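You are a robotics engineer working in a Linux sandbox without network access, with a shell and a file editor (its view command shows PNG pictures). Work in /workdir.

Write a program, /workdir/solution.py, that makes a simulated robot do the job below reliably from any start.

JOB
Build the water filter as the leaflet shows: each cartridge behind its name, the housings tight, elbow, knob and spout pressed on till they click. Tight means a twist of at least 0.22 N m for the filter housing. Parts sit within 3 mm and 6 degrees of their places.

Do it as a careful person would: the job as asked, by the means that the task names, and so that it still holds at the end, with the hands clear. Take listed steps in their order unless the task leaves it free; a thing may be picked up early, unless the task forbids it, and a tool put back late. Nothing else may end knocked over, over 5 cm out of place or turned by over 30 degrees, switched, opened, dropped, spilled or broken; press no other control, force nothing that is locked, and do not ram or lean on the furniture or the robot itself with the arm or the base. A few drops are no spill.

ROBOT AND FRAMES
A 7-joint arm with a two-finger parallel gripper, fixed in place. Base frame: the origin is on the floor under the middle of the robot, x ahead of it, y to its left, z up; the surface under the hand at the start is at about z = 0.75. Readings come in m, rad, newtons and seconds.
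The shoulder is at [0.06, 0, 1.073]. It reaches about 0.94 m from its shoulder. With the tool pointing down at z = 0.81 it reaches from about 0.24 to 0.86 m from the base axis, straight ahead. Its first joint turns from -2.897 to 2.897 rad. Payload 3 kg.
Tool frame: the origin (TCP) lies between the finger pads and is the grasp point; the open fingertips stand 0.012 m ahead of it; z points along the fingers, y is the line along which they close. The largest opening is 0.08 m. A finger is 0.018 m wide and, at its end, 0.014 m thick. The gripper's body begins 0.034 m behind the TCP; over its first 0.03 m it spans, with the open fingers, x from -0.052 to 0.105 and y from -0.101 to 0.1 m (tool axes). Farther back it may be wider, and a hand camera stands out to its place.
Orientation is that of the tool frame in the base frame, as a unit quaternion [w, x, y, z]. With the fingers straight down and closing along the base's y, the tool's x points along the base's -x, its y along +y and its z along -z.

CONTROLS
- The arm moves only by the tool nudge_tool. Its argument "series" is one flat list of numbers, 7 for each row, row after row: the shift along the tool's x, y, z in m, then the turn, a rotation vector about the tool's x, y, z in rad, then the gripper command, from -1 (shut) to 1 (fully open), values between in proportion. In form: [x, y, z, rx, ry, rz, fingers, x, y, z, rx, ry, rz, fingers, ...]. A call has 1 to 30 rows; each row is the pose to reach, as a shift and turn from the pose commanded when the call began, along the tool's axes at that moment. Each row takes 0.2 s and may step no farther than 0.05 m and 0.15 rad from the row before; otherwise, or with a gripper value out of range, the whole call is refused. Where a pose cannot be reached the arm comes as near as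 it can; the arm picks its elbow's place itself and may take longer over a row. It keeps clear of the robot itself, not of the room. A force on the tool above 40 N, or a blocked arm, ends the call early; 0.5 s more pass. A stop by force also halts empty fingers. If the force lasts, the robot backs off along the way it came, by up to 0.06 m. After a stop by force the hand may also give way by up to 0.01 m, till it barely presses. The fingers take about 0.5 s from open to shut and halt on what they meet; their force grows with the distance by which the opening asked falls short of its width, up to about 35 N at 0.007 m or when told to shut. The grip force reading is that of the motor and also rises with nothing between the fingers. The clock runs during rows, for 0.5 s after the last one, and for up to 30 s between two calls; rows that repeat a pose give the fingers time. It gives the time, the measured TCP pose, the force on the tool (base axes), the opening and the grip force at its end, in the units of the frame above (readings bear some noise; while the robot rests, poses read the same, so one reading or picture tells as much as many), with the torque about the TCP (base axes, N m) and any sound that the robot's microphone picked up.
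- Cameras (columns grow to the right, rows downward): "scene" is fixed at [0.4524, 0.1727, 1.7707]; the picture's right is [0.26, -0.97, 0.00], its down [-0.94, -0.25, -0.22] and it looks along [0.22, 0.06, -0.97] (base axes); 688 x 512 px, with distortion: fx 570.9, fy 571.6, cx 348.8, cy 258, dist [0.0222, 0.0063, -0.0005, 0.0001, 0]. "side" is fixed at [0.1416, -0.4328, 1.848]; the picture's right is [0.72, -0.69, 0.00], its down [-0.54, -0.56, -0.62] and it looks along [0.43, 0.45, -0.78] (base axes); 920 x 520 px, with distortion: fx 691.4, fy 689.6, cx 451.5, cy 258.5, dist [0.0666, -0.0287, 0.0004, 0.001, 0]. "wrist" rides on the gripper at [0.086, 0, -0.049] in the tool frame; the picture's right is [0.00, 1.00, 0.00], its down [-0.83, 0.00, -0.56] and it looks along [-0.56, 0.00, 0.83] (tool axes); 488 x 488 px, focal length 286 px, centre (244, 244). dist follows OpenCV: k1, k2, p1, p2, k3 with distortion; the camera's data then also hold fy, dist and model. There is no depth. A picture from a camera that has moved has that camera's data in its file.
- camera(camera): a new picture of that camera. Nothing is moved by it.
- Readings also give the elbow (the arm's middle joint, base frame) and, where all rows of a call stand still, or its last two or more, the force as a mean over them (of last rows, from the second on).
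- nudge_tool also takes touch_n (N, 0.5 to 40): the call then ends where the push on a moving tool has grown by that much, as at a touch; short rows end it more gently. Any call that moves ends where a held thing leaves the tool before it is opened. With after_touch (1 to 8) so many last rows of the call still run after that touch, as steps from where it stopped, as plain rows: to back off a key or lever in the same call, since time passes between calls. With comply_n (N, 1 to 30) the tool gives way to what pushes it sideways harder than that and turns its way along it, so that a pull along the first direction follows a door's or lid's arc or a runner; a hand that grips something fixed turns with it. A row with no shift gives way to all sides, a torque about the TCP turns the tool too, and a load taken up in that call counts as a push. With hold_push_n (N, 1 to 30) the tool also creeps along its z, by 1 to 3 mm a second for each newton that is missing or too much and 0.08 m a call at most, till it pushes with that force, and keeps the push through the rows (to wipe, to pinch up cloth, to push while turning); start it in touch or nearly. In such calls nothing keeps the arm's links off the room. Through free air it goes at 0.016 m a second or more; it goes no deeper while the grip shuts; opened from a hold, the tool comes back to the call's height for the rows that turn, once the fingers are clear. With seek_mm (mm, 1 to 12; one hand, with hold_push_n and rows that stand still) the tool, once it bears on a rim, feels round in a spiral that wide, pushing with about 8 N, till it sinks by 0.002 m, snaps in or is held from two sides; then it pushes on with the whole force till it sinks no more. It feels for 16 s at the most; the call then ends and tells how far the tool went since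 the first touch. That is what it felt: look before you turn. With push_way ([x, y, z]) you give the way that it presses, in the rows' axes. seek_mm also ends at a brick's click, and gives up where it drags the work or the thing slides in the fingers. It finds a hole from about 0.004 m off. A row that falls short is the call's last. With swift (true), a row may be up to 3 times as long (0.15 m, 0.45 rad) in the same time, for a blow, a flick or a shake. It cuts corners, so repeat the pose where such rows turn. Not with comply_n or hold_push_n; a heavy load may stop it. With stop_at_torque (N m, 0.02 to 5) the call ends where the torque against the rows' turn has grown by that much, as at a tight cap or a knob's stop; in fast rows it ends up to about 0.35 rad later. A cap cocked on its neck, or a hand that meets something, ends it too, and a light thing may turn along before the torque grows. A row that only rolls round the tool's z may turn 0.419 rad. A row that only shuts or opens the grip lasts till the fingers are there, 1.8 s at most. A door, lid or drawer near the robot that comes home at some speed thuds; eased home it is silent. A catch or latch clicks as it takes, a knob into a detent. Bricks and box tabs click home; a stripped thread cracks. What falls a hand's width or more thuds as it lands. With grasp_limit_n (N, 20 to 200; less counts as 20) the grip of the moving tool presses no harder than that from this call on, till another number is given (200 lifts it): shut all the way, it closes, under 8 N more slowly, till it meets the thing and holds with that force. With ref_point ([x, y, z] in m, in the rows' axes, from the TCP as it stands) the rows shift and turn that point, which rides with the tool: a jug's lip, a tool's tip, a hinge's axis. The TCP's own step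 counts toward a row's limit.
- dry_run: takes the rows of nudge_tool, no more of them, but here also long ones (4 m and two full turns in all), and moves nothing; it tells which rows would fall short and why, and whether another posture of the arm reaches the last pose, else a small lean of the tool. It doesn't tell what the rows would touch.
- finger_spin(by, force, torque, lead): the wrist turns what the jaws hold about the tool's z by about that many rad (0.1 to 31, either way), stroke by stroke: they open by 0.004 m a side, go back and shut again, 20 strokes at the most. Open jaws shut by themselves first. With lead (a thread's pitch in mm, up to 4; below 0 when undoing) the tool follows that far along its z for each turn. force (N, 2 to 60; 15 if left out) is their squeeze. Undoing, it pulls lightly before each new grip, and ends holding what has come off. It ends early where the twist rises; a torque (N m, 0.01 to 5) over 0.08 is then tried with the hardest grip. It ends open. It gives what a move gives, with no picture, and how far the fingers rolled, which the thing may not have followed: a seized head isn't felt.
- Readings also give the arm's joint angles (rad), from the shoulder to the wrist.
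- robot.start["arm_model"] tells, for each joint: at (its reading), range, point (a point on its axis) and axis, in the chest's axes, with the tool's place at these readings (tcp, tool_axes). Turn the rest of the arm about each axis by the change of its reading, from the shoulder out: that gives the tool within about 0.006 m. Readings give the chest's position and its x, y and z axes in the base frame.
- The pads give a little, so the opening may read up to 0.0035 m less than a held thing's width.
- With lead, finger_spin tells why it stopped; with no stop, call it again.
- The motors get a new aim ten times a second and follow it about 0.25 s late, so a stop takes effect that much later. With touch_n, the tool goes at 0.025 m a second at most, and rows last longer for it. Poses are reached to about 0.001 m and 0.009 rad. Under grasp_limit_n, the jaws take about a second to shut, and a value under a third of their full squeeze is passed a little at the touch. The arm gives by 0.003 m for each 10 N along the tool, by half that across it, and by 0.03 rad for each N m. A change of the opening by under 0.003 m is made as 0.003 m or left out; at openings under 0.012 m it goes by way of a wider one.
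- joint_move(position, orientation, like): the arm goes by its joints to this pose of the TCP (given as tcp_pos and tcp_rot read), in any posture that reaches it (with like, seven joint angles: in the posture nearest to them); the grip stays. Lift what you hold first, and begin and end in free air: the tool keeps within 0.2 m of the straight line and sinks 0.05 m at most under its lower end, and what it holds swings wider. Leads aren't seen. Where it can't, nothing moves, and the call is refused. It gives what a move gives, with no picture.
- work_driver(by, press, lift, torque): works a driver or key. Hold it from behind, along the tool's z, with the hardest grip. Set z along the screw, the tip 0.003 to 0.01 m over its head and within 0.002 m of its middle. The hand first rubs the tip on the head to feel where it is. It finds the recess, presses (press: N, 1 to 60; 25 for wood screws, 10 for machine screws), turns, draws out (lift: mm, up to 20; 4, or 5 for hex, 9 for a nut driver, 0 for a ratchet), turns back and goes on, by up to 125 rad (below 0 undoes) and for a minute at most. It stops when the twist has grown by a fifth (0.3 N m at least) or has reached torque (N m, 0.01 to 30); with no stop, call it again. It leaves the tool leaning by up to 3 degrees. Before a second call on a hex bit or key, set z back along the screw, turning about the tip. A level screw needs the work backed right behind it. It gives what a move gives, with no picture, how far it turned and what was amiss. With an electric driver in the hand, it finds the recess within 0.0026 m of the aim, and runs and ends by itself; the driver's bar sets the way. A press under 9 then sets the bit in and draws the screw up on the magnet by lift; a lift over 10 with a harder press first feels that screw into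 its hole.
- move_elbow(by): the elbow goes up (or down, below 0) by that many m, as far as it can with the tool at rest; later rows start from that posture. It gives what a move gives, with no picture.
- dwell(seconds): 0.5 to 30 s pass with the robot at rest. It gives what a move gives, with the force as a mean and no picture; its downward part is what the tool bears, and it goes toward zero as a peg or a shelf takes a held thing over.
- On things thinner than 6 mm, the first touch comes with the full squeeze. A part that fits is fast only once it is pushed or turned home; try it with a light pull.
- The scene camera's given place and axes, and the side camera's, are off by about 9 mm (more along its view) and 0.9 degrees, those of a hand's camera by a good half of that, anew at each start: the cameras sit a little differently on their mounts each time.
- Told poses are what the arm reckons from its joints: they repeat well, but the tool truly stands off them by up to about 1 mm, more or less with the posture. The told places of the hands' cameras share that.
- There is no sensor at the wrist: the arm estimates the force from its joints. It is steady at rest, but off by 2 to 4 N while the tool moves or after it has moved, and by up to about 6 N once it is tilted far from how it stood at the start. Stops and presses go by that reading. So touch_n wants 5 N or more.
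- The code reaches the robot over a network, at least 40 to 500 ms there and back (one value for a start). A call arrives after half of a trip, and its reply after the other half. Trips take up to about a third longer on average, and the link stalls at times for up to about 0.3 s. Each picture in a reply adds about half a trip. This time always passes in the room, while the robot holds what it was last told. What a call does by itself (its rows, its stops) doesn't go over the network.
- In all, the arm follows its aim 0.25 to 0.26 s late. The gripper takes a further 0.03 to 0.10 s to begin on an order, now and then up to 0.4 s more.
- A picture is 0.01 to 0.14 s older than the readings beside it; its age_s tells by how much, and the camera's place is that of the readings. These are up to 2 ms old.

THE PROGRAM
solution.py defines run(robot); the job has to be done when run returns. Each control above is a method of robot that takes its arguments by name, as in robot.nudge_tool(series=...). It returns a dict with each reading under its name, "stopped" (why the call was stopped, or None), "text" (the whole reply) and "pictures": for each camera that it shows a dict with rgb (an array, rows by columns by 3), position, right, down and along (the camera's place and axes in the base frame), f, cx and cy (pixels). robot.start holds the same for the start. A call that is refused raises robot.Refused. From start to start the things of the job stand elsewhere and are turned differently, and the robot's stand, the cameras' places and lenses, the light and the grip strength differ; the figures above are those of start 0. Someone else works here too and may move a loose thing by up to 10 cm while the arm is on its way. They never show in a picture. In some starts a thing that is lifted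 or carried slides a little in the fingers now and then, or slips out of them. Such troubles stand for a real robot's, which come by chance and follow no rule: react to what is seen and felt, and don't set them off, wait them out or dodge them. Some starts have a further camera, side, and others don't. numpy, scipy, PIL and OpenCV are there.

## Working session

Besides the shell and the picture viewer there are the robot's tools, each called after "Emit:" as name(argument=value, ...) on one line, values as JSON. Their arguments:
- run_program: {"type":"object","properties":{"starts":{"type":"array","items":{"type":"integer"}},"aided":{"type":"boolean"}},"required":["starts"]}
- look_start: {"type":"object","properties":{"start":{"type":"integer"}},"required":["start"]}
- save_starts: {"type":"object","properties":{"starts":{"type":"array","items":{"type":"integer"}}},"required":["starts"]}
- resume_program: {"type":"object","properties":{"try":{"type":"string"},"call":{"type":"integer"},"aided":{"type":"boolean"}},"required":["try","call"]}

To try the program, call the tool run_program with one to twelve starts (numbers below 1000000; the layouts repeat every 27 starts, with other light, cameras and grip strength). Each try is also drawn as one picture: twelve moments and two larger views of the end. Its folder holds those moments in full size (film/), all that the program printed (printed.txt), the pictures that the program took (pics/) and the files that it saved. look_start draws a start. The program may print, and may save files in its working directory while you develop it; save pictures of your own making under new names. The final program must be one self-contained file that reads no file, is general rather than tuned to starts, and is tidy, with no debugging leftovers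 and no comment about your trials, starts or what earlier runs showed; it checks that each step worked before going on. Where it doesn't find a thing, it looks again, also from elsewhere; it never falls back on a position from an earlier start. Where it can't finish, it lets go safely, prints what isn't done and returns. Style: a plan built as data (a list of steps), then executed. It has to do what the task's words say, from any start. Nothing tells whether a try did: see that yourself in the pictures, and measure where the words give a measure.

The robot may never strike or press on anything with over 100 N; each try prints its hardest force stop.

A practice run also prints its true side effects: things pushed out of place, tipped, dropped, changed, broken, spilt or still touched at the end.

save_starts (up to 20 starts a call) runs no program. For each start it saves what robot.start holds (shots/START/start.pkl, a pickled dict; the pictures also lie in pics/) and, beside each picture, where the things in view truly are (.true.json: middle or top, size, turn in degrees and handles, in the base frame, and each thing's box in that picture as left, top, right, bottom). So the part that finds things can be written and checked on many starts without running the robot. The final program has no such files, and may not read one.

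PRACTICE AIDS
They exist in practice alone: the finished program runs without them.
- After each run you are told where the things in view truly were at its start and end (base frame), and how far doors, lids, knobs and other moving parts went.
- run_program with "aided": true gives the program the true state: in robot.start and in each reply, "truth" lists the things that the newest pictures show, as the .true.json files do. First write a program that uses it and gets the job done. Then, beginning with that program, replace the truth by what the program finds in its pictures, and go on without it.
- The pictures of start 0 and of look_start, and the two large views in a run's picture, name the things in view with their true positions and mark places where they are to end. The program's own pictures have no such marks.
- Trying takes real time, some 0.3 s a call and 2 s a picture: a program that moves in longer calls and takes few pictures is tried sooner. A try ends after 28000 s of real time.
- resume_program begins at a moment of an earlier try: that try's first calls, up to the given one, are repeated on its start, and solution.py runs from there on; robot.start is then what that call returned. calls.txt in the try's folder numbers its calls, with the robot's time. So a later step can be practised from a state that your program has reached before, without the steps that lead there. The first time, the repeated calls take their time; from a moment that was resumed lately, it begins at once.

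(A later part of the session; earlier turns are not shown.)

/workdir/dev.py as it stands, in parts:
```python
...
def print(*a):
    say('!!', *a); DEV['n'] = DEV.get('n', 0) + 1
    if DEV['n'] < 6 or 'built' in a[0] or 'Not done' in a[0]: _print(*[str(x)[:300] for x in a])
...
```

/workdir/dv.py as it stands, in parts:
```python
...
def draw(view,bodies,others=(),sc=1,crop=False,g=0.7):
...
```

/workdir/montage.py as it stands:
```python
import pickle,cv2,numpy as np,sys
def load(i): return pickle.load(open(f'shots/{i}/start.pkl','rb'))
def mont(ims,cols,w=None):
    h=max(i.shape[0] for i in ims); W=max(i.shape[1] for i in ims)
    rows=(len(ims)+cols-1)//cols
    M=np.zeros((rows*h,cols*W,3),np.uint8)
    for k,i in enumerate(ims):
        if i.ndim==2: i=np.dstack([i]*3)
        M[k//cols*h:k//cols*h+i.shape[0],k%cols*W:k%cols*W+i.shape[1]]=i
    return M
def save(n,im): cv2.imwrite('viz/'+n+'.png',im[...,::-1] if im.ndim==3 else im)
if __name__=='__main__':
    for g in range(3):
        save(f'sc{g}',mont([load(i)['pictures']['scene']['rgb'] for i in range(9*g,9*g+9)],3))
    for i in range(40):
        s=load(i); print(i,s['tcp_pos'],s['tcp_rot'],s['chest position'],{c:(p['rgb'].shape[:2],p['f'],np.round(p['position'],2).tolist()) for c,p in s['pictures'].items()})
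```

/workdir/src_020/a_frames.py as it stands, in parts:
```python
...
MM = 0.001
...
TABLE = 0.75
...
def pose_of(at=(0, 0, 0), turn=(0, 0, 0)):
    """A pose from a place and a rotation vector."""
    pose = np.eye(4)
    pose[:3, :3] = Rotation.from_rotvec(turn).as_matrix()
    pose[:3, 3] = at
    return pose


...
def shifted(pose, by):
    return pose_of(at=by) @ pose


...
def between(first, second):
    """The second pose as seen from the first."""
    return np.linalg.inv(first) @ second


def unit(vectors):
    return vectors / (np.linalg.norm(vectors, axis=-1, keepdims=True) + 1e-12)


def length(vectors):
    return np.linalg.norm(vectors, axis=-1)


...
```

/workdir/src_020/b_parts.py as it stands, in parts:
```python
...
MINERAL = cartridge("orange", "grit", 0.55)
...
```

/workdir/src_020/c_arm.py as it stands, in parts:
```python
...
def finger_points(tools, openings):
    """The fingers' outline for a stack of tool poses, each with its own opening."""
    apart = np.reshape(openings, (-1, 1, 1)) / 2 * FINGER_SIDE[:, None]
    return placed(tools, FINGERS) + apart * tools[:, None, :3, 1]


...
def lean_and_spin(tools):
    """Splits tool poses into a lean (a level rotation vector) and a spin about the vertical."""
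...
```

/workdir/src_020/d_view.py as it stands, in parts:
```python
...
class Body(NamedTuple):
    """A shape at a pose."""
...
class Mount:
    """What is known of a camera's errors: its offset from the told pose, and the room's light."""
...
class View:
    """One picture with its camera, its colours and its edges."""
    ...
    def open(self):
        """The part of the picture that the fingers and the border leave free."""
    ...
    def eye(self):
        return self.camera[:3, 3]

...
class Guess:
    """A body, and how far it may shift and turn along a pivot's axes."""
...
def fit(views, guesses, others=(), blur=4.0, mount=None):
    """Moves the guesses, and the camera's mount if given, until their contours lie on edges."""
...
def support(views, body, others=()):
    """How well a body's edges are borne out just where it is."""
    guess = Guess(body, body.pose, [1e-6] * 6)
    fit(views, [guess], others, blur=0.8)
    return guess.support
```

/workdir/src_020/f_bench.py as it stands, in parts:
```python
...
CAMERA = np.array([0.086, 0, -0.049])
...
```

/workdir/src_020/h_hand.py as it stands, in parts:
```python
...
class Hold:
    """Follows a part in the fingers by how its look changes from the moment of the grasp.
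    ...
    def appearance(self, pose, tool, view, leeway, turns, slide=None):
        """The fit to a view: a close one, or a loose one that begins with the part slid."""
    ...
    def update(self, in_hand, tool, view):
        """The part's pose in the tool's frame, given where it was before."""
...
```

```bash
cd /workdir && cat src/b_parts.py | sed -n 1,330p
```

```text
# ---------------------------------------------------------------------------------------------
# The parts: shapes (given in mm), ways to rest and ways to be gripped
# ---------------------------------------------------------------------------------------------

class Cone(NamedTuple):
    """A cylinder or cone. `edges` names what shows: rims a and b, and the sides s."""
    a: tuple
    b: tuple
    radius_a: float
    radius_b: float
    colour: str = ""
    edges: str = "abs"
    opaque: bool = True
    bulky: bool = True


class Grip(NamedTuple):
    tool: np.ndarray
    width: float
    opening: float
    cost: float


def upright(bottom, top, radius, colour="", edges="abs", at=(0, 0), top_radius=None, **flags):
    return Cone((*at, bottom), (*at, top), radius, top_radius or radius, colour, edges, **flags)


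def mark(height, radius, at=(0, 0)):
    """The rim of a hole."""
    return upright(height - 0.1, height, radius, edges="b", at=at, opaque=False, bulky=False)


def pipe(points, radius, colour, edges="s", **flags):
    return [Cone(a, b, radius, radius, colour, edges, **flags) for a, b in zip(points, points[1:])]


def rounded_edge(half_x, half_y, height, radius):
    x, y, z = half_x - radius, half_y - radius, height - radius
    return pipe([(-x, -y, z), (x, -y, z), (x, y, z), (-x, y, z), (-x, -y, z)], radius, "")


class Shape:
    """Cones, perhaps on a slab (half length, half width, height, colour), sampled in metres."""

    def __init__(self, cones, slab=None):
        self.slab = None if slab is None else np.array(slab[:3]) * MM
        rims, sides, coats, skin, solids = [], [], [], [], []
        for cone in cones:
            a, b = np.array(cone.a) * MM, np.array(cone.b) * MM
            radii = np.array([cone.radius_a, cone.radius_b]) * MM
            axis, span = unit(b - a), length(b - a)
            for name, centre, radius in zip("ab", (a, b), radii):
                if name in cone.edges:
                    out = circle(axis, int(14 + radius / (1.2 * MM)))
                    rims.append(np.c_[centre + radius * out, np.cross(axis, out)])
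            if "s" in cone.edges:
                count = int(np.clip(span / (3 * MM), 1, 10 + span / (16 * MM)))
                sides += [np.r_[a + share * (b - a), axis, np.interp(share, (0, 1), radii)]
                          for share in (np.arange(count) + 0.5) / count]
            if cone.colour:
                coats += [(cone.colour, point) for point in self.surface(a, b, radii, 6 * MM, 0.7)]
            if cone.bulky:
                skin.append(self.surface(a, b, radii, 1.3 * MM, 0.0))
            if cone.opaque:
                solids.append(np.r_[a, axis, span, radii.min()])
        if slab is not None:
            x, y, z = self.slab
            faces = box_points((-slab[0], slab[0]), (-slab[1], slab[1]), (0, slab[2]), 1.5)
            skin.append(faces[faces[:, 2] > 0])
            across = np.linspace(-0.93, 0.93, 9)
            coats += [(slab[3], point) for point in lattice(across * x, across * y, [z])]
        self.rims, self.sides = np.vstack(rims or [np.empty((0, 6))]), np.reshape(sides, (-1, 7))
        self.solids = np.reshape(solids, (-1, 8))
        self.skin = np.vstack(skin)
        self.coat = np.array([point for _, point in coats])
        self.coat_colour = np.array([colour for colour, _ in coats])
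        self.ground = "wood" if slab is not None and slab[3] == "green" else "ground"
        self.middle = (self.skin.min(0) + self.skin.max(0)) / 2
        self.size = length(self.skin - self.middle).max()

    @property
    def outline(self):
        return some(self.skin, 300)

    def joined(self, other, pose):
        """This shape with another one fixed to it."""
        whole = copy.copy(self)
        for name in ("rims", "sides", "solids", "skin", "coat"):
            rows = getattr(other, name).copy()
            rows[:, :3] = placed(pose, rows[:, :3])
            if rows.shape[1] > 3:
                rows[:, 3:6] = rows[:, 3:6] @ pose[:3, :3].T
            setattr(whole, name, np.vstack([getattr(self, name), rows]))
        whole.coat_colour = np.concatenate([self.coat_colour, other.coat_colour])
        whole.size = length(whole.skin - whole.middle).max()
        return whole

    @staticmethod
    def surface(a, b, radii, spacing, lid_from):
        """Points on a cone's wall and on its lids."""
        axis = unit(b - a)
        count = max(1, int(np.ceil(length(b - a) / spacing)))
        hoops = [(a + share * (b - a), np.interp(share, (0, 1), radii))
                 for share in ((np.arange(count) + 0.5) / count if lid_from else
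                               np.linspace(0, 1, count + 1))]
        for centre, radius in zip((a, b), radii):
            hoops += [(centre, r) for r in ([lid_from * radius] if lid_from else
                                            np.arange(0, radius, spacing))]
        return np.vstack([centre + radius * circle(axis, int(3 + 2 * np.pi * radius / spacing))
                          for centre, radius in hoops])


def grips_at(point, closing, width, leans, cost=0.0, clearance=10, backs=(0,)):
    """Grips on a point (mm) with the fingers closing along an axis and leaning about it."""
    facing = turned(Z, np.arctan2(-closing[0], closing[1]))
    return [Grip(pose_of(np.array(point) * MM) @ facing @ turned(Y, lean * DEG) @ DOWNWARD
                 @ pose_of(-back * MM * Z), width * MM, min(width + 2 * clearance, 80) * MM,
                 cost + 0.12 * back)
            for lean in leans for back in backs]


def both_ways(point, closing, *args, **options):
    """The same grips with the camera on either side."""
    return grips_at(point, closing, *args, **options) + grips_at(point, -closing, *args, **options)


@dataclass(eq=False)
class Kind:
    """A kind of thing.

    likely: the likeness from which it counts as seen; rests: its poses on level ground at height
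    zero, upright first; spacing: the step of a search for it; play: how far its height and tilt
    stray from a rest; faults: how it may sit amiss on its seat; rise: how far it may stand above
    those poses or its seat; stemmed: it stands upright only in a holder; squat: it can be let go
    tilted.
    """
    shape: Shape
    likely: float
    rests: tuple = (np.eye(4),)
    grips: tuple = ()
    round: bool = False
    spacing: float = 3.5 * MM
    play: tuple = (1 * MM, 0.4 * DEG)
    faults: tuple = ()
    rise: float = 3 * MM
    stemmed: bool = False
    squat: bool = False

    def spins_freely(self, pose):
        """Whether turning it about the vertical changes nothing."""
        return self.round and abs(pose[2, 2]) > 0.9


def lying(radius, side=1):
    return pose_of(radius * MM * Z, side * 90 * DEG * Y)


def while_lying(radius, places, cost, leans=(0,)):
    """Grips from above that serve to shift a lying part. Places: (point, closing axis, width)."""
    return [grip._replace(tool=between(lying(radius, side), grip.tool))
            for side in (1, -1) for (along, across), closing, width in places
            for clearance, extra in ((8, 0), (4, 2))
            for grip in both_ways((side * along, across, radius), closing, width, leans,
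                                  cost + extra, clearance, (12 - 0.6 * radius, 12 - 0.3 * radius))]


BOSSES = [(-88, 28), (0, 28), (88, 28)]
INLET, VALVE, OUTLET = (-108, -46), (0, -46), (108, -46)
PLATE_TOP, BOSS_TOP, SOCKET_TOP = 28, 42, 44
LEANS = range(-60, 61, 10)
STEEP_LEANS = [*range(-65, -24, 5), *range(25, 66, 5)]
SIDE_LEANS = [*range(-135, -74, 15), *range(75, 136, 15)]
TWISTED = tuple(turned(Z, angle * DEG) for angle in (-10, 10))

BASE = Kind(
    Shape(rounded_edge(135, 70, PLATE_TOP, 3)
          + [cone for at in BOSSES for cone in (
              upright(PLATE_TOP, 39.7, 23.8, "grey", at=at),
              upright(39.7, BOSS_TOP, 23.8, "", "b", at, 21.9),
              upright(BOSS_TOP, 55, 6, "", "s", at, bulky=False),
              upright(55, 58, 6, "", "b", at, 3, bulky=False))]
          + [cone for at in (INLET, OUTLET) for cone in (
              upright(PLATE_TOP, SOCKET_TOP, 11.7, "grey", at=at), mark(SOCKET_TOP, 8.2, at))]
          + [upright(PLATE_TOP, 33.3, 12, "grey", at=VALVE),
             upright(33.3, 45, 4, "", "s", VALVE)],
          slab=(135, 70, PLATE_TOP, "grey")),
    likely=0.45, spacing=8 * MM,
    grips=[grip for point, width, cost in (((0, 28, 42.5), 47.6, 0), ((*VALVE, 47.5), 8, 6),
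                                           ((*OUTLET, 45), 23.4, 9))
           for closing in (X, Y) for grip in both_ways(point, closing, width, (-20, 0, 20), cost, 7,
                                                       backs=(0, 3))])

BOARD = Kind(Shape(rounded_edge(160, 105, 8, 1), slab=(160, 105, 8, "green")), likely=0.3,
             spacing=12 * MM)
HOLDER = Shape([upright(0, 16, 14.4, "green"), mark(16, 6.5)])
HOLDERS = [(-100, 58, 8), (115, 58, 8)]

RING = Kind(
    Shape([upright(0.4, 3.6, r, edges="ab", opaque=False, bulky=False) for r in (29, 24.8)]
          + pipe([(*26.9 * heading(angle)[:2], 2) for angle in spread(0, 2 * np.pi, 0.4)],
                 2.05, "red", "")),
    grips=[Grip(pose_of((0, 27 * MM, tips * MM)) @ turned(X, -roll * DEG) @ turned(Z, side)
                @ DOWNWARD @ pose_of(-12 * MM * Z), 4.4 * MM, 16 * MM, cost + 0.1 * roll)
           for tips, cost in ((-0.3, 0.0), (0.8, 1.0)) for roll in (0, 4, 8, 12)
           for side in (0, np.pi)],
    likely=0.36, rests=(np.eye(4), pose_of(8 * MM * Z)), round=True, spacing=2 * MM,
    play=(3 * MM, 3 * DEG), rise=0.7 * MM,
    faults=tuple(pose_of(6.7 * MM * Z, 14 * DEG * axis) for axis in circle(Z, 10)))
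SEAL_PRESS, = grips_at((0, 0, 15.5), Y, 50, (0,), clearance=12)


def cartridge(colour, body_colour, likely):
    return Kind(
        Shape([upright(0, 5, 20.8, colour), upright(5, 85, 19.8, body_colour, "s"),
               upright(85, 90, 20.8, colour), mark(90, 6.5), mark(0, 6.5)]),
        likely, rests=(np.eye(4), lying(20.8)), round=True,
        grips=grips_at((0, 0, 72), Y, 40, LEANS, clearance=12, backs=(0, 4))
        + [grip for height in (20, 45, 70) for clearance, back in ((10, 0), (4, 6))
           for grip in grips_at((0, 0, height), Y, 40, SIDE_LEANS, 1.0, clearance, (back,))])


SEDIMENT = cartridge("white", "white", 0.47)
CARBON = cartridge("black", "black", 0.35)
MINERAL = cartridge("orange", "grit", 0.55)

CAP_GRIP, = grips_at((0, 0, 127), Y, 40, (0,))
HOUSING = Kind(
    Shape([upright(0, 14.5, 29.2, "blue"), upright(14.5, 104, 28, "", "s"),
           upright(104, 110, 28.4, "blue"), upright(110, 126, 20, "blue", "as"),
           upright(126, 128, 20, "blue", "b", top_radius=18)]),
    likely=0.42, rests=(np.eye(4), lying(29)), round=True,
    grips=grips_at((0, 0, 125.5), Y, 40, range(-20, 21, 10), backs=(0, 2.5))
    + grips_at((0, 0, 105), Y, 57, LEANS, cost=2.5)
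    + [grip for height in (35, 65, 90) for clearance, back in ((10, 0), (4, 6))
       for grip in grips_at((0, 0, height), Y, 56.5, SIDE_LEANS, 2.5, clearance, (back,))])

KNOB = Kind(
    Shape([upright(0, 18.5, 14.7, "blue"), upright(18.5, 20, 14.7, "blue", "", top_radius=13),
           mark(0, 4.2)]),
    likely=0.45, rests=(np.eye(4), lying(14.6), pose_of(20 * MM * Z, np.pi * Y)),
    round=True, squat=True, spacing=3 * MM,
    grips=grips_at((0, 0, 10), Y, 29.3, range(-150, 151, 10), clearance=8, backs=(4.5, 7, 9)))

ELBOW = Kind(
    Shape([upright(0, 1.8, 4.3, "", "a", top_radius=6), upright(1.8, 14, 6, "white", "s"),
           upright(14, 40, 9.5, "white"), Cone((0, -6, 32), (0, -26, 32), 8, 8, "white", "bs"),
           Cone((0, -26, 32), (0, -30, 32), 7, 7, "blue", "bs")]),
    rests=(np.eye(4), lying(9.5), lying(9.5, -1), pose_of(40 * MM * Z, np.pi * Y)),
    grips=both_ways((0, 0, 30), X, 19, LEANS, clearance=8, backs=(0, 3))
    + both_ways((0, -10.2, 32), Y, 39.5, STEEP_LEANS, cost=1.0, clearance=7, backs=(5, 8, 11))
    + both_ways((0, -10.2, 29), Y, 39.5, (-150, -135, 135, 150), cost=1.0, clearance=7,
                backs=(6, 9, 12))
    + while_lying(9.5, [((36, -10.2), Y, 39.5), ((20, 0), X, 40), ((20, 5), X, 40),
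                        ((32, -23), X, 16)], cost=1.0),
    likely=0.38, spacing=3 * MM, play=(2 * MM, 4 * DEG), faults=TWISTED, stemmed=True, squat=True)

SPOUT_RISE = [(0, -30 + 30 * np.cos(a), 135 + 30 * np.sin(a)) for a in spread(0, np.pi / 2, 0.3)]
SPOUT_FALL = [(0, -42 - 19 * np.sin(a), 146 + 19 * np.cos(a)) for a in spread(0, np.pi / 2, 0.4)]
TUBE = 4.75
SPOUT = Kind(
    Shape([upright(0, 1.8, 4.3, "", "a", top_radius=6), upright(1.8, 14, 6, "chrome", "s"),
           upright(14, 40, 12.8, "grey"), upright(40, 135, TUBE, "chrome", "s"),
           *pipe(SPOUT_RISE[:-1], TUBE, "chrome"),
           *pipe(SPOUT_RISE[-2:] + SPOUT_FALL[:2], TUBE, "grey"),
           *pipe(SPOUT_FALL[1:], TUBE, "chrome"),
           Cone(SPOUT_FALL[-1], (0, -61, 127), TUBE, TUBE, "chrome", "bs")]),
    rests=(pose_of(2 * MM * Z, 2.8 * DEG * X),
           *(pose_of(height * MM * Z, side * slope * DEG * Y)
             for height, slope in ((15.4, 93.6), (13, 90)) for side in (1, -1))),
    grips=grips_at((0, -2, 144), X, 10, (0,), clearance=9)
    + grips_at((0, -2, 144), -X, 10, (0,), cost=5.0, clearance=9)
    + both_ways((0, 0, 116), Y, 10, (-65, -55, -45, 45, 55, 65), 2.0, clearance=7,
                backs=(7, 9, 10.5))
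    + both_ways((0, 0, 102), Y, 10, (-65, -60, 60, 65), 2.0, clearance=7, backs=(7, 9, 10.5))
    + while_lying(13, [((29, 0), Y, 26)], 1.0, (-20, 0, 20))
    + while_lying(5, [((along, 0), Y, 10) for along in (65, 95, 120)], 2.0, (-20, 0, 20)),
    likely=0.33, play=(3 * MM, 3 * DEG), faults=TWISTED, stemmed=True)
```

```bash
cd /workdir && cat src/d_view.py; cat dv.py; cat dev.py
```

```text
# ---------------------------------------------------------------------------------------------
# Pictures, and what a shape should look like in them
# ---------------------------------------------------------------------------------------------

class Body(NamedTuple):
    """A shape at a pose."""
    shape: Shape
    pose: np.ndarray


def skins(bodies):
    return np.vstack([np.empty((0, 3))] + [placed(pose, shape.skin) for shape, pose in bodies])


class Mount:
    """What is known of a camera's errors: its offset from the told pose, and the room's light."""

    def __init__(self):
        self.offset = np.eye(4)
        self.cast = np.zeros(2)

    def balance(self, views):
        """Takes the colour cast from the green boards."""
        hues = np.vstack([view.hues()[view.colours["green"] > 0.5] for view in views])
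        if len(hues) > 500:
            self.cast = np.median(hues, 0) - [0, 0.19]
        for view in views:
            del view.colours


def soft(value, threshold, width):
    return 0.5 + 0.5 * np.tanh((value - threshold) / width)


class View:
    """One picture with its camera, its colours and its edges."""

    def __init__(self, picture, mount, fingers=()):
        self.mount = mount
        self.told = pose_of(picture["position"], Rotation.from_matrix(
            np.c_[picture["right"], picture["down"], picture["along"]]).as_rotvec())
        self.focal = picture["f"]
        self.centre = np.array([picture["cx"], picture["cy"]]) - 0.5
        self.rgb = np.asarray(picture["rgb"], np.uint8)
        level = np.log(self.blurred(0.7) + 20)
        grey = level.mean(2, keepdims=True)
        self.tone = grey + 2 * (level - grey)
        self.fingers = fingers
        self.masked_for, self.mask = None, None

    def blurred(self, width):
        return cv2.GaussianBlur(np.float32(self.rgb), (0, 0), width)

    @property
    def open(self):
        """The part of the picture that the fingers and the border leave free."""
        if self.masked_for is not self.mount.offset:
            self.masked_for, self.mask = self.mount.offset, np.zeros(self.rgb.shape[:2], np.uint8)
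            self.mask[3:-3, 3:-3] = 1
            for finger in self.fingers:
                outline = cv2.convexHull(self.project(finger).astype(np.int32))
                cv2.fillConvexPoly(self.mask, outline, 0)
                cv2.polylines(self.mask, [outline], True, 0, 7)
        return self.mask

    def hues(self):
        """Red over blue, and green over both, as logarithms."""
        red, green, blue = cv2.split(np.log(self.blurred(1.0) + 5))
        return np.dstack([red - blue, green - (red + blue) / 2])

    def nearby(self, values, weights, reach):
        """The weighted mean of values about each pixel."""
        weights = np.float32(weights * self.open + 1e-4)
        sums = cv2.resize(np.dstack([values * weights, weights]), None, fx=0.125, fy=0.125,
                          interpolation=cv2.INTER_AREA)
        sums = (cv2.GaussianBlur(sums, (0, 0), reach / 8)
                + 0.02 * cv2.GaussianBlur(sums, (0, 0), reach / 2))
        return cv2.resize(sums[..., 0] / sums[..., 1], self.open.shape[::-1])

    @cached_property
    def colours(self):
        """For each named colour, how well each pixel agrees with it."""
        hues, smooth = self.hues(), self.blurred(1.0)
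        warmth, greenness = cv2.split(hues - np.float32(self.mount.cast))
        glare = soft(smooth[..., 0], 243, 4)
        blue = soft(-warmth, 0.28, 0.12)
        green = soft(greenness, 0.12, 0.04) * soft(-warmth, -0.3, 0.1) * (1 - blue) * (1 - glare)
        wood = soft(warmth, 0.32, 0.03) * soft(-warmth, -0.6, 0.05) * soft(greenness, 0.02, 0.02)
        excess = warmth - 0.41 * wood / (wood + green + 1e-6)
        shade = np.maximum(self.nearby(excess, wood + green, 24), -0.04)
        warm = np.maximum(soft(warmth - shade, 0.21, 0.06), glare * soft(hues[..., 0], 0.06, 0.03))
        red = soft(warmth, 0.19, 0.06) * soft(-greenness, 0.08, 0.05)
        orange = soft(warmth, 0.7, 0.2) * (1 - red) * soft(-greenness, -0.22, 0.05)
        grit = warm * (1 - red) * (1 - green)
        wood = grit * (1 - soft(warmth - shade, 0.66, 0.1))
        grey = (1 - blue) * (1 - warm) * (1 - green) * (1 - red)
        brightness = np.log(smooth.mean(2) + 5)
        pale = soft(brightness - self.nearby(brightness, green + wood, 16), 0.27, 0.15)
        backdrop = np.log(cv2.medianBlur(np.uint8(smooth), 41) + np.float32(5))
        contrast = abs(np.log(smooth + 5) - backdrop).max(2)
        striking = soft(contrast, 0.2, 0.08) * (1 - blue) * (1 - red)
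        colours = {"blue": blue, "green": green, "red": red, "orange": orange, "grit": grit,
                   "wood": wood, "grey": grey, "white": grey * (0.4 + 0.6 * pale),
                   "black": grey * (1 - 0.9 * pale), "chrome": np.maximum(0.7 * grey, striking)}
        return {name: np.float16(colour) for name, colour in colours.items()}

    @cached_property
    def grain(self):
        """The edges as complex numbers: their strength, and twice their direction."""
        rise = cv2.Sobel(self.tone, -1, 1, 0) / 8 + 1j * cv2.Sobel(self.tone, -1, 0, 1) / 8
        grain = -(rise ** 2).sum(2) / ((abs(rise) ** 2).sum(2) + 0.06 ** 2)
        return ndimage.gaussian_filter(grain, 0.7).astype(np.complex64)

    @property
    def camera(self):
        return self.told @ self.mount.offset

    @property
    def eye(self):
        return self.camera[:3, 3]

    def project(self, points):
        camera = self.camera
        local = (points - camera[:3, 3]) @ camera[:3, :3]
        return self.centre + self.focal * local[..., :2] / np.maximum(local[..., 2:], 1e-3)

    def onto_level(self, pixels, height):
        rays = np.c_[(pixels - self.centre) / self.focal, np.ones(len(pixels))]
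        rays = rays @ self.camera[:3, :3].T
        return self.eye + rays * (height - self.eye[2]) / np.minimum(rays[:, 2:], -1e-3)

    def index(self, pixels):
        """Where pixels lie in a flattened picture; those outside it go to its closed border."""
        rows, columns = self.rgb.shape[:2]
        return (np.clip(pixels[..., 1] + 0.5, 0, rows - 1).astype(np.int32) * columns
                + np.clip(pixels[..., 0] + 0.5, 0, columns - 1).astype(np.int32))

    def cover(self, points):
        """Which pixels are taken up by surfaces, given as dense points."""
        covered = np.zeros(self.rgb.shape[:2], np.uint8)
        covered.ravel()[self.index(self.project(points))] = 1
        return cv2.morphologyEx(covered, cv2.MORPH_CLOSE, np.ones((5, 5), np.uint8))

    def shows(self, points):
        return self.open.ravel()[self.index(self.project(points))] > 0

    def takes_in(self, body):
        """Whether some of the body shows from near enough to be of use."""
        points = placed(body.pose, some(body.shape.skin, 30))
        return (self.shows(points) & (length(points - self.eye) < 0.56)).any()

    def directions(self, points, tangents):
        """Pixels of points, and the picture's unit vectors along their tangents."""
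        pixels = self.project(points)
        return pixels, unit(self.project(points + 1e-4 * tangents) - pixels)


def contour(body, eye):
    """Points and tangents of a body's rims and of its sides as seen from the eye."""
    shape = body.shape
    centres, axes, radii = shape.sides[:, :3], shape.sides[:, 3:6], shape.sides[:, 6:]
    toward = placed(np.linalg.inv(body.pose), eye[None]) - centres
    toward -= (toward * axes).sum(1, keepdims=True) * axes
    near = np.minimum(radii / (length(toward)[:, None] + 1e-9), 1)
    toward = unit(toward)
    aside = np.cross(axes, toward) * np.sqrt(1 - near ** 2)
    points = np.vstack([shape.rims[:, :3], centres + radii * (near * toward + aside),
                        centres + radii * (near * toward - aside)])
    tangents = np.vstack([shape.rims[:, 3:], axes, axes])
    return placed(body.pose, points), tangents @ body.pose[:3, :3].T


def hidden(points, eye, bodies):
    """Which points lie behind or inside the bodies."""
    covered = np.zeros(len(points), bool)
    sight = eye - points
    for shape, pose in bodies:
        middle = placed(pose, shape.middle[None])
        near = length(np.cross(middle - points, unit(sight))) < shape.size
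        near &= ~covered
        if not near.any():
            continue
        start, way = (points[near] - pose[:3, 3]) @ pose[:3, :3], sight[near] @ pose[:3, :3] + 1e-9
        ends, axes, spans, radii = (shape.solids[:, :3], shape.solids[:, 3:6],
                                    shape.solids[:, 6], shape.solids[:, 7] - 0.3 * MM)
        along, climb = start @ axes.T - (ends * axes).sum(1), way @ axes.T + 1e-12
        a = (way ** 2).sum(1)[:, None] - climb ** 2 + 1e-12
        b = (start * way).sum(1)[:, None] - way @ ends.T - along * climb
        c = ((start[:, None] - ends) ** 2).sum(2) - along ** 2 - radii ** 2
        root = np.sqrt(np.maximum(b * b - a * c, 0))
        low, high = (0.1 * MM - along) / climb, (spans - 0.1 * MM - along) / climb
        enter = np.maximum((-b - root) / a, np.minimum(low, high))
        leave = np.minimum((-b + root) / a, np.maximum(low, high))
        hit = (np.minimum(leave, 1) > np.maximum(enter, 0)).any(1)
        if shape.slab is not None:
            corner = shape.slab - 0.035 * shape.slab[2]
            low, high = (corner * [-1, -1, 0] - start) / way, (corner - start) / way
            hit |= np.maximum(low, high).min(1) > np.maximum(np.minimum(low, high).max(1), 0)
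        covered[near] = hit
    return covered


# ---------------------------------------------------------------------------------------------
# Fitting shapes to edges
# ---------------------------------------------------------------------------------------------

class Guess:
    """A body, and how far it may shift and turn along a pivot's axes."""

    def __init__(self, body, pivot, doubt):
        self.start, self.pivot, self.doubt = body, pivot, np.array(doubt, float)
        self.change = np.zeros(6)
        self.support = 0.0

    @property
    def pose(self):
        change = pose_of(self.change[:3], self.change[3:])
        return self.pivot @ change @ between(self.pivot, self.start.pose)

    @property
    def body(self):
        return Body(self.start.shape, self.pose)


def edges_across(view, pixels, along, steps):
    """How surely there is an edge at each step across each contour point."""
    across = along[:, ::-1] * [-1, 1]
    line = pixels[:, None] + steps[:, None] * across[:, None]

    def tone(aside):
        return cv2.remap(view.tone, np.float32(line + aside[:, None]), None, cv2.INTER_LINEAR,
                         borderMode=cv2.BORDER_REPLICATE)

    rise = sum(tone(k * along + 0.6 * across) - tone(k * along - 0.6 * across)
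               for k in (-1.2, 0, 1.2))
    strength = length(rise) / 3
    peak = np.zeros_like(strength)
    peak[:, 1:-1] = (strength[:, 1:-1] >= strength[:, :-2]) & (strength[:, 1:-1] > strength[:, 2:])
    return peak * strength ** 2 / (strength ** 2 + 0.08 ** 2)


def fit(views, guesses, others=(), blur=4.0, mount=None):
    """Moves the guesses, and the camera's mount if given, until their contours lie on edges."""
    doubts = [guess.doubt for guess in guesses] + [[6 * MM] * 3 + [0.7 * DEG] * 3] * bool(mount)
    stiffness = np.concatenate(doubts) ** -2.0
    for blur in [b for b in (8, 6, 4, 3, 2, 1.5, 1, 0.8, 0.8) if b <= blur]:
        steps = np.arange(-3 * blur - 1, 3 * blur + 1.01, 0.25)
        moving = [guess.body for guess in guesses]
        slopes, edges, owners = [], [], []
        for view in views:
            for number, (guess, body) in enumerate(zip(guesses, moving)):
                if not view.takes_in(body):
                    continue
                points, tangents = contour(body, view.eye)
                keep = view.shows(points)
                keep[keep] = ~hidden(points[keep], view.eye, [*others, *moving])
                if not keep.any():
                    continue
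                points, camera = points[keep], view.camera
                pixels, along = view.directions(points, tangents[keep])
                local, across = (points - view.eye) @ camera[:3, :3], along[:, ::-1] * [-1, 1]
                pull = np.c_[across, -(across * local[:, :2]).sum(1) / local[:, 2]]
                pull *= view.focal / local[:, 2:]
                own = pull @ camera[:3, :3].T @ guess.pivot[:3, :3]
                lever = (points - guess.pivot[:3, 3]) @ guess.pivot[:3, :3] - guess.change[:3]
                slope = np.zeros((len(points), len(stiffness)))
                slope[:, 6 * number:6 * number + 6] = np.c_[own, np.cross(lever, own)]
                if mount:
                    slope[:, -6:] = -np.c_[pull, np.cross(local, pull)]
                slopes.append(slope)
                edges.append(edges_across(view, pixels, along, steps))
                owners.append(np.full(len(points), number))
        if not slopes:
            return
        slopes, edges, owners = map(np.concatenate, (slopes, edges, owners))
        state = np.concatenate([guess.change for guess in guesses] + (
            [mount.offset[:3, 3], turn_of(mount.offset)] if mount else []))
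        step = np.zeros(len(state))
        for _ in range(10):
            weights = edges * np.exp(-0.5 * ((steps - (slopes @ step)[:, None]) / blur) ** 2)
            total = weights.sum(1)
            trust = total / (total + 0.15)
            weighted = slopes.T * trust / (2 * blur ** 2)
            certainty = weighted @ slopes + np.diag(stiffness)
            step = np.linalg.solve(certainty, weighted @ (weights @ steps / (total + 1e-9))
                                   - stiffness * state)
        state += step
        for number, guess in enumerate(guesses):
            guess.change, mine = state[6 * number:6 * number + 6], owners == number
            guess.support = float(np.minimum(total[mine], 1).mean()) if mine.any() else 0.0
        if mount:
            mount.offset = pose_of(state[-6:-3], state[-3:])


def support(views, body, others=()):
    """How well a body's edges are borne out just where it is."""
    guess = Guess(body, body.pose, [1e-6] * 6)
    fit(views, [guess], others, blur=0.8)
    return guess.support
import pickle,glob,time,sys,os
exec(''.join(open(f'/workdir/src/{f}').read() for f in sorted(os.listdir('/workdir/src')) if f.endswith('.py')))
from montage import mont,save
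from cam import bright
np.set_printoptions(precision=3,suppress=True,linewidth=170)
def surveys(): return {int(f.split('start')[1].split('/')[0]):f for f in sorted(glob.glob('/workdir/runs/01[01]*/survey.pkl'))}
def load_survey(i):
    d=pickle.load(open(surveys()[i],'rb')); mount=Mount(); views=[]; T={}
    for l in d['log']:
        p=l['pic']; p['rgb']=cv2.imdecode(p['rgb'],1)
        for t in l['truth'] or []: T[t['name'],tuple(np.round(t['centre'],2))]=t
        if l['cam']=='wrist':
            F=finger_points(l['tool'][None],l['width'])[0]; views.append(View(p,mount,np.split(F,2)))
    d['start']['pictures']['scene']['rgb']=cv2.imdecode(d['start']['pictures']['scene']['rgb'],1)
    return d,mount,views,list(T.values())
def draw(view,bodies,others=(),sc=1,crop=False,g=0.7):
    P=[contour(b,view.eye)[0] for b in bodies]
    im=bright(view.rgb,g); lo=np.zeros(2,int)
    if P:
        P=np.vstack(P); P=P[view.shows(P)&~hidden(P,view.eye,[*bodies,*others])]; uv=view.project(P)
    else: uv=np.zeros((0,2))
    if crop and len(uv):
        lo=np.maximum(uv.min(0)-14,0).astype(int); hi=np.minimum(uv.max(0)+14,488).astype(int); sc=crop/(hi-lo).max(); im=im[lo[1]:hi[1],lo[0]:hi[0]]
    im=cv2.resize(im,None,fx=sc,fy=sc,interpolation=cv2.INTER_CUBIC)
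    for u in (uv-lo+0.5)*sc-0.5: cv2.circle(im,(int(u[0]*8),int(u[1]*8)),7,(255,255,0),-1,cv2.LINE_AA,3)
    return im
def tpose(t,z=None): return pose_of((*t['centre'][:2],t['foot_top_z'][0] if z is None else z),t['yaw']*DEG*Z)
def load_log(pat):
    log=pickle.load(open(sorted(glob.glob(f'/workdir/runs/{pat}/log.pkl'))[-1],'rb'))
    for n,k,r in log:
        for p in r['pictures'].values(): p['rgb']=cv2.imdecode(p['rgb'],1)
    return log
def log_views(log,mount):
    """views with tool, width, truth, call number"""
    out=[]
    for c,(n,k,r) in enumerate(log):
        if 'tcp_pos' in r: tool=pose_of(r['tcp_pos'],Rotation.from_quat(np.roll(r['tcp_rot'],-1)).as_rotvec()); w=r['gripper_width']
        if n=='camera' and 'wrist' in r['pictures']:
            v=View(r['pictures']['wrist'],mount,np.split(finger_points(tool[None],w)[0],2)); v.tool,v.width,v.truth,v.call=tool,w,r.get('truth'),c; out.append(v)
    return out
def all_truth(views):
    T={}
    for v in views:
        for t in v.truth or []: T[t['name'],tuple(np.round(t['centre'],2))]=t
    return list(T.values())
def sheet(views,cols=4,sc=.75,bodies=None):
    ims=[]
    for v in views:
        im=np.ascontiguousarray(np.uint8(draw(v,bodies or [],sc=sc,g=.8))); cv2.putText(im,str(v.call),(4,18),0,.6,(255,255,0),2); ims.append(im)
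    save('m',mont(ims,cols))
KINDS={'seal ring':RING,'sediment cartridge':SEDIMENT,'carbon cartridge':CARBON,'mineral cartridge':MINERAL,'housing':HOUSING,'elbow':ELBOW,'knob':KNOB,'spout':SPOUT,'base':BASE,'board':BOARD}
def load_run(pat,calls=None):
    """views by call number, each with .state"""
    d=sorted(glob.glob(f'/workdir/runs/{pat}'))[-1]
    log=pickle.load(open(d+'/log.pkl','rb')); S={s['call']:s for s in pickle.load(open(d+'/states.pkl','rb'))}; out={}
    for c,(n,k,r) in enumerate(log):
        if 'tcp_pos' in r: tool=pose_of(r['tcp_pos'],Rotation.from_quat(np.roll(r['tcp_rot'],-1)).as_rotvec()); w=r['gripper_width']
        if c in S and (calls is None or (calls(S[c]) if callable(calls) else c in calls)):
            m=Mount(); m.offset,m.cast=S[c]['off'],S[c]['cast']; p=dict(r['pictures']['wrist']); p['rgb']=cv2.imdecode(p['rgb'],1)
            v=View(p,m,np.split(finger_points(tool[None],w)[0],2)); v.tool,v.width,v.truth,v.call,v.state=tool,w,r.get('truth'),c,S[c]
            v.things=[Thing(n,KINDS[n],p,f) for n,p,f in S[c]['things']]
            v.held=S[c]['held'] and Thing(S[c]['held'],KINDS[S[c]['held']],tool@np.linalg.inv(S[c]['grip'][0]),True)
            out[c]=v
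    return out
def label(im,t):
    im=np.ascontiguousarray(np.uint8(im)); cv2.putText(im,str(t),(4,18),0,.6,(255,255,0),2); return im


# ---- development only ----
import pickle, time, traceback, sys, resource
def usage(): return 'cpu %.0f rss %.0f' % (time.process_time(), resource.getrusage(0).ru_maxrss / 1000)

KNOWN = ('time', 'tcp_pos', 'tcp_rot', 'wrist_force', 'torque', 'gripper_width', 'finger_force', 'joint angles', 'elbow', 'joints allow', 'chest', 'mean force', 'stops so far', 'mean torque')


class Proxy:
    """Records everything for offline study."""
    def __init__(self, robot):
        self._r, self.log, self.Refused = robot, [], robot.Refused
        self.start = robot.start
        self.truth = []
        self._keep('start', {}, robot.start)

    def _keep(self, name, kw, r):
        r = dict(r)
        r['pictures'] = {c: dict(p, rgb=cv2.imencode('.jpg', np.asarray(p['rgb']), [cv2.IMWRITE_JPEG_QUALITY, 97, cv2.IMWRITE_JPEG_SAMPLING_FACTOR, cv2.IMWRITE_JPEG_SAMPLING_FACTOR_444])[1]) for c, p in (r.get('pictures') or {}).items() if name == 'camera' or c == 'scene'}
        if r.get('truth'): self.truth = r['truth']
        self.log.append((name, kw, r))
        if name not in ('camera', 'start'):
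            extra = [l for l in r['text'].split('\n') if l and not l.startswith(KNOWN)]
            if extra: say('   ', name, {k: v for k, v in kw.items() if k != 'series'}, 'z=%.4f' % r['tcp_pos'][2], 'F', r['wrist_force'], 'w', r['gripper_width'], ' | '.join(extra).replace('the force on the tool changed by as much as was asked', 'TOUCH').replace("; the commanded pose now lies on the row's line, as far along as the tool got", ''))

    def __getattr__(self, name):
        def call(**kw):
            r = getattr(self._r, name)(**kw)
            self._keep(name, kw, r)
            return r
        return call


DEV = dict(lines=[], states=[])
def say(*a):
    with open('trace.txt', 'a') as f:
        f.write(f"[{len(DEV['robot'].log) - 1 if 'robot' in DEV else 0}] " + ' '.join(map(str, a)) + '\n')
def mm(v): return np.round(np.asarray(v) * 1000, 1).tolist()
def dg(v): return np.round(np.degrees(v), 1).tolist()
def terr(thing):
    T = [t for t in DEV['robot'].truth if thing.name.split()[0] in t['name'] and 'centre' in t]
    if not T or thing.pose is None: return ''
    m = thing.middle if thing.name != 'base' else thing.pose[:3, 3] + 0.029 * Z
    t = min(T, key=lambda t: length(m - t['centre']))
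    return f"err{mm(m - t['centre'])}" + ('' if thing.name == 'base' else f" z{t['foot_top_z'][0]} t{t.get('tilt')}" + ('' if thing.kind.round else f" y{t['yaw']}"))
def wrap(cls, name, after=None, before=None):
    f = getattr(cls, name)
    def g(self, *a, **k):
        pre = before(self, *a, **k) if before else None
        r = f(self, *a, **k)
        if after: after(self, r, pre, *a, **k)
        return r
    setattr(cls, name, g)
_fit = fit
def fit(views, guesses, *a, **k):
    _fit(views, guesses, *a, **k); DEV['g'] = guesses
def state(b):
    DEV['states'].append(dict(call=len(DEV['robot'].log) - 1, off=b.mount.offset, cast=b.mount.cast, things=[(t.name, t.pose, t.found) for t in (b.base, *b.boards, *b.loose)], held=b.held and b.held.name, grip=b.grip and tuple(b.grip), holders=b.holders, tray=b.tray and b.boards.index(b.tray), fence=b.fence))
wrap(Bench, 'snap', lambda s, r, p: state(s))
wrap(Bench, 'support', lambda s, r, p, t, v: say('  support', t.name, '%.2f' % r, terr(t)))
wrap(Bench, 'spot', lambda s, r, p, t, v, near=None: DEV.get('surveyed') and say('  spot', t.name, r, len(v), terr(t)) or (not r and say('  MISSED', t.name)))
wrap(Bench, 'find', None, lambda s, t: say('  FIND', t.name))
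wrap(Bench, 'has_stayed', lambda s, r, p, t, v: say('  stayed', t.name, r, '%.2f' % s.likeness(t, v), terr(t)))
wrap(Bench, 'survey', lambda s, r, p: (DEV.update(surveyed=1), say('survey t=%.0f' % s.arm.reading['time'], mm(s.mount.offset[:3, 3]), dg(turn_of(s.mount.offset)))))
wrap(Hand, 'grasp', lambda s, r, p, t, g, v: say('  grasped w=%.1f' % (s.arm.width * 1000), 'bias', mm(s.hold.bias[:3, 3]), dg(turn_of(s.hold.bias)), '%.2f' % s.hold.clarity), lambda s, t, g, v: say('  grasp', t.name, 'w%.0f' % (g.width * 1000), 'lean', dg(length(lean_and_spin(t.pose @ g.tool)[0]))))
def _held(s, r, p, v):
    b = s.bench; d = b.in_hand @ np.linalg.inv(p); b.bodies()
    say('  hold', *((mm(d[:3, 3]), dg(turn_of(d))) if r > 1e-6 else ()), 'sup %.2f' % DEV['g'][0].support, terr(b.held))
wrap(Hand, 'check_hold', _held, lambda s, v: s.bench.in_hand)
wrap(Hand, 'bring', None, lambda s, p: say('  bring to', p.carrier.name if p.carrier else 'table', 'lean', dg(length(lean_and_spin(s.over(p, 0))[0]))))
wrap(Builder, 'inspect', lambda s, r, p, t, seat: say('  inspect', t.name, mm(s.to_do[0].misfit(s.bench.base, t)[:2]), dg(s.to_do[0].misfit(s.bench.base, t)[2]), 'sup', [round(g.support, 2) for g in DEV['g']], terr(t)))
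wrap(Builder, 'do', None, lambda s, st: say('STEP', st.name, 't=%.0f' % s.bench.arm.reading['time'], usage()))
wrap(Arm, 'feel', lambda s, r, p, *a, **k: r > 0.0015 and say('  feel left %.1f' % (r * 1000)))
_print = print
def print(*a):
    say('!!', *a); DEV['n'] = DEV.get('n', 0) + 1
    if DEV['n'] < 6 or 'built' in a[0] or 'Not done' in a[0]: _print(*[str(x)[:300] for x in a])
_run = run
def run(robot):
    DEV['robot'] = robot = Proxy(robot)
    try:
        _run(robot)
    except Exception:
        print(traceback.format_exc())
    say('END', usage())
    pickle.dump(robot.log, open('log.pkl', 'wb'))
    pickle.dump(DEV['states'], open('states.pkl', 'wb'))
wrap(Builder, 'strain', lambda s, r, p, sh: say('  strain', mm(sh), '%.1f' % r))
wrap(Arm, 'push_down', lambda s, r, p, *a: say('  pushed', a, mm((s.pose - p)[:3, 3]), 'F', s.force, 't=%.0f' % s.reading['time']), lambda s, *a: s.pose)
```

```bash
cd /workdir && export OMP_NUM_THREADS=1 && cat > t37.py <<'E'
from dv import *
import json
from PIL import Image
def load(p,w,mount):
    j=json.load(open(p+'.json')); j['rgb']=np.array(Image.open(p+'.png').convert('RGB'))
    r,d,a=map(np.array,(j['right'],j['down'],j['along']))
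    x=unit(-0.83*d-0.56*a); z=unit(-0.56*d+0.83*a); R=np.c_[x,r,z]
    tool=np.eye(4); tool[:3,:3]=Rotation.from_matrix(R).as_matrix(); tool[:3,3]=np.array(j['position'])-tool[:3,:3]@CAMERA
    v=View(j,mount,np.split(finger_points(tool[None],w)[0],2)); v.tool=tool; return v
m=Mount()
a=load('runs/020_start107/pics/315_wrist',.039,m); b=load('runs/020_start107/pics/317_wrist',.039,m)
print(a.tool,b.tool,np.degrees(length(lean_and_spin(a.tool)[0])))
pose=pose_of((*a.tool[:2,3],TABLE+0.008))
g=Guess(Body(MINERAL.shape,pose),pose,[4*MM,4*MM,1*MM,1e-3,1e-3,1e-3]); fit([a],[g],blur=8); print(g.pose[:3,3],g.support)
inh=between(a.tool,g.pose); h=Hold(MINERAL,inh,a.tool,a); print('clar',h.clarity)
new=h.update(inh,b.tool,b); print('moved',(b.tool@new-b.tool@inh)[:3,3]*1000)
for dz in range(0,30,2):
    p=shifted(b.tool@inh,-dz*MM*Z); print(dz,round(support([b],Body(MINERAL.shape,p)),2), round(h.appearance(p,b.tool,b,(1*MM,1*MM),Hold.TURNS).support,2))
save('m',mont([draw(a,[g.body]),draw(b,[Body(MINERAL.shape,b.tool@new)]),draw(b,[g.body])],3))
E
python3 t37.py
```

```text
[[-0.692 -0.711  0.125  0.69 ]
 [-0.7    0.703  0.125  0.46 ]
 [-0.177 -0.001 -0.984  0.831]
 [ 0.     0.     0.     1.   ]] [[-0.692 -0.711  0.125  0.69 ]
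 [-0.7    0.703  0.125  0.46 ]
 [-0.177 -0.001 -0.984  0.856]
 [ 0.     0.     0.     1.   ]] 10.171585522709892
[0.691 0.459 0.76 ] 0.6652357008112669
clar 0.6583147207326336
moved [0. 0. 0.]
0 0.38 0.44
2 0.36 0.45
4 0.38 0.44
6 0.41 0.48
8 0.41 0.49
10 0.45 0.52
12 0.48 0.55
14 0.45 0.53
16 0.46 0.54
18 0.46 0.54
20 0.46 0.55
22 0.5 0.55
24 0.41 0.53
26 0.53 0.69
28 0.5 0.63
```

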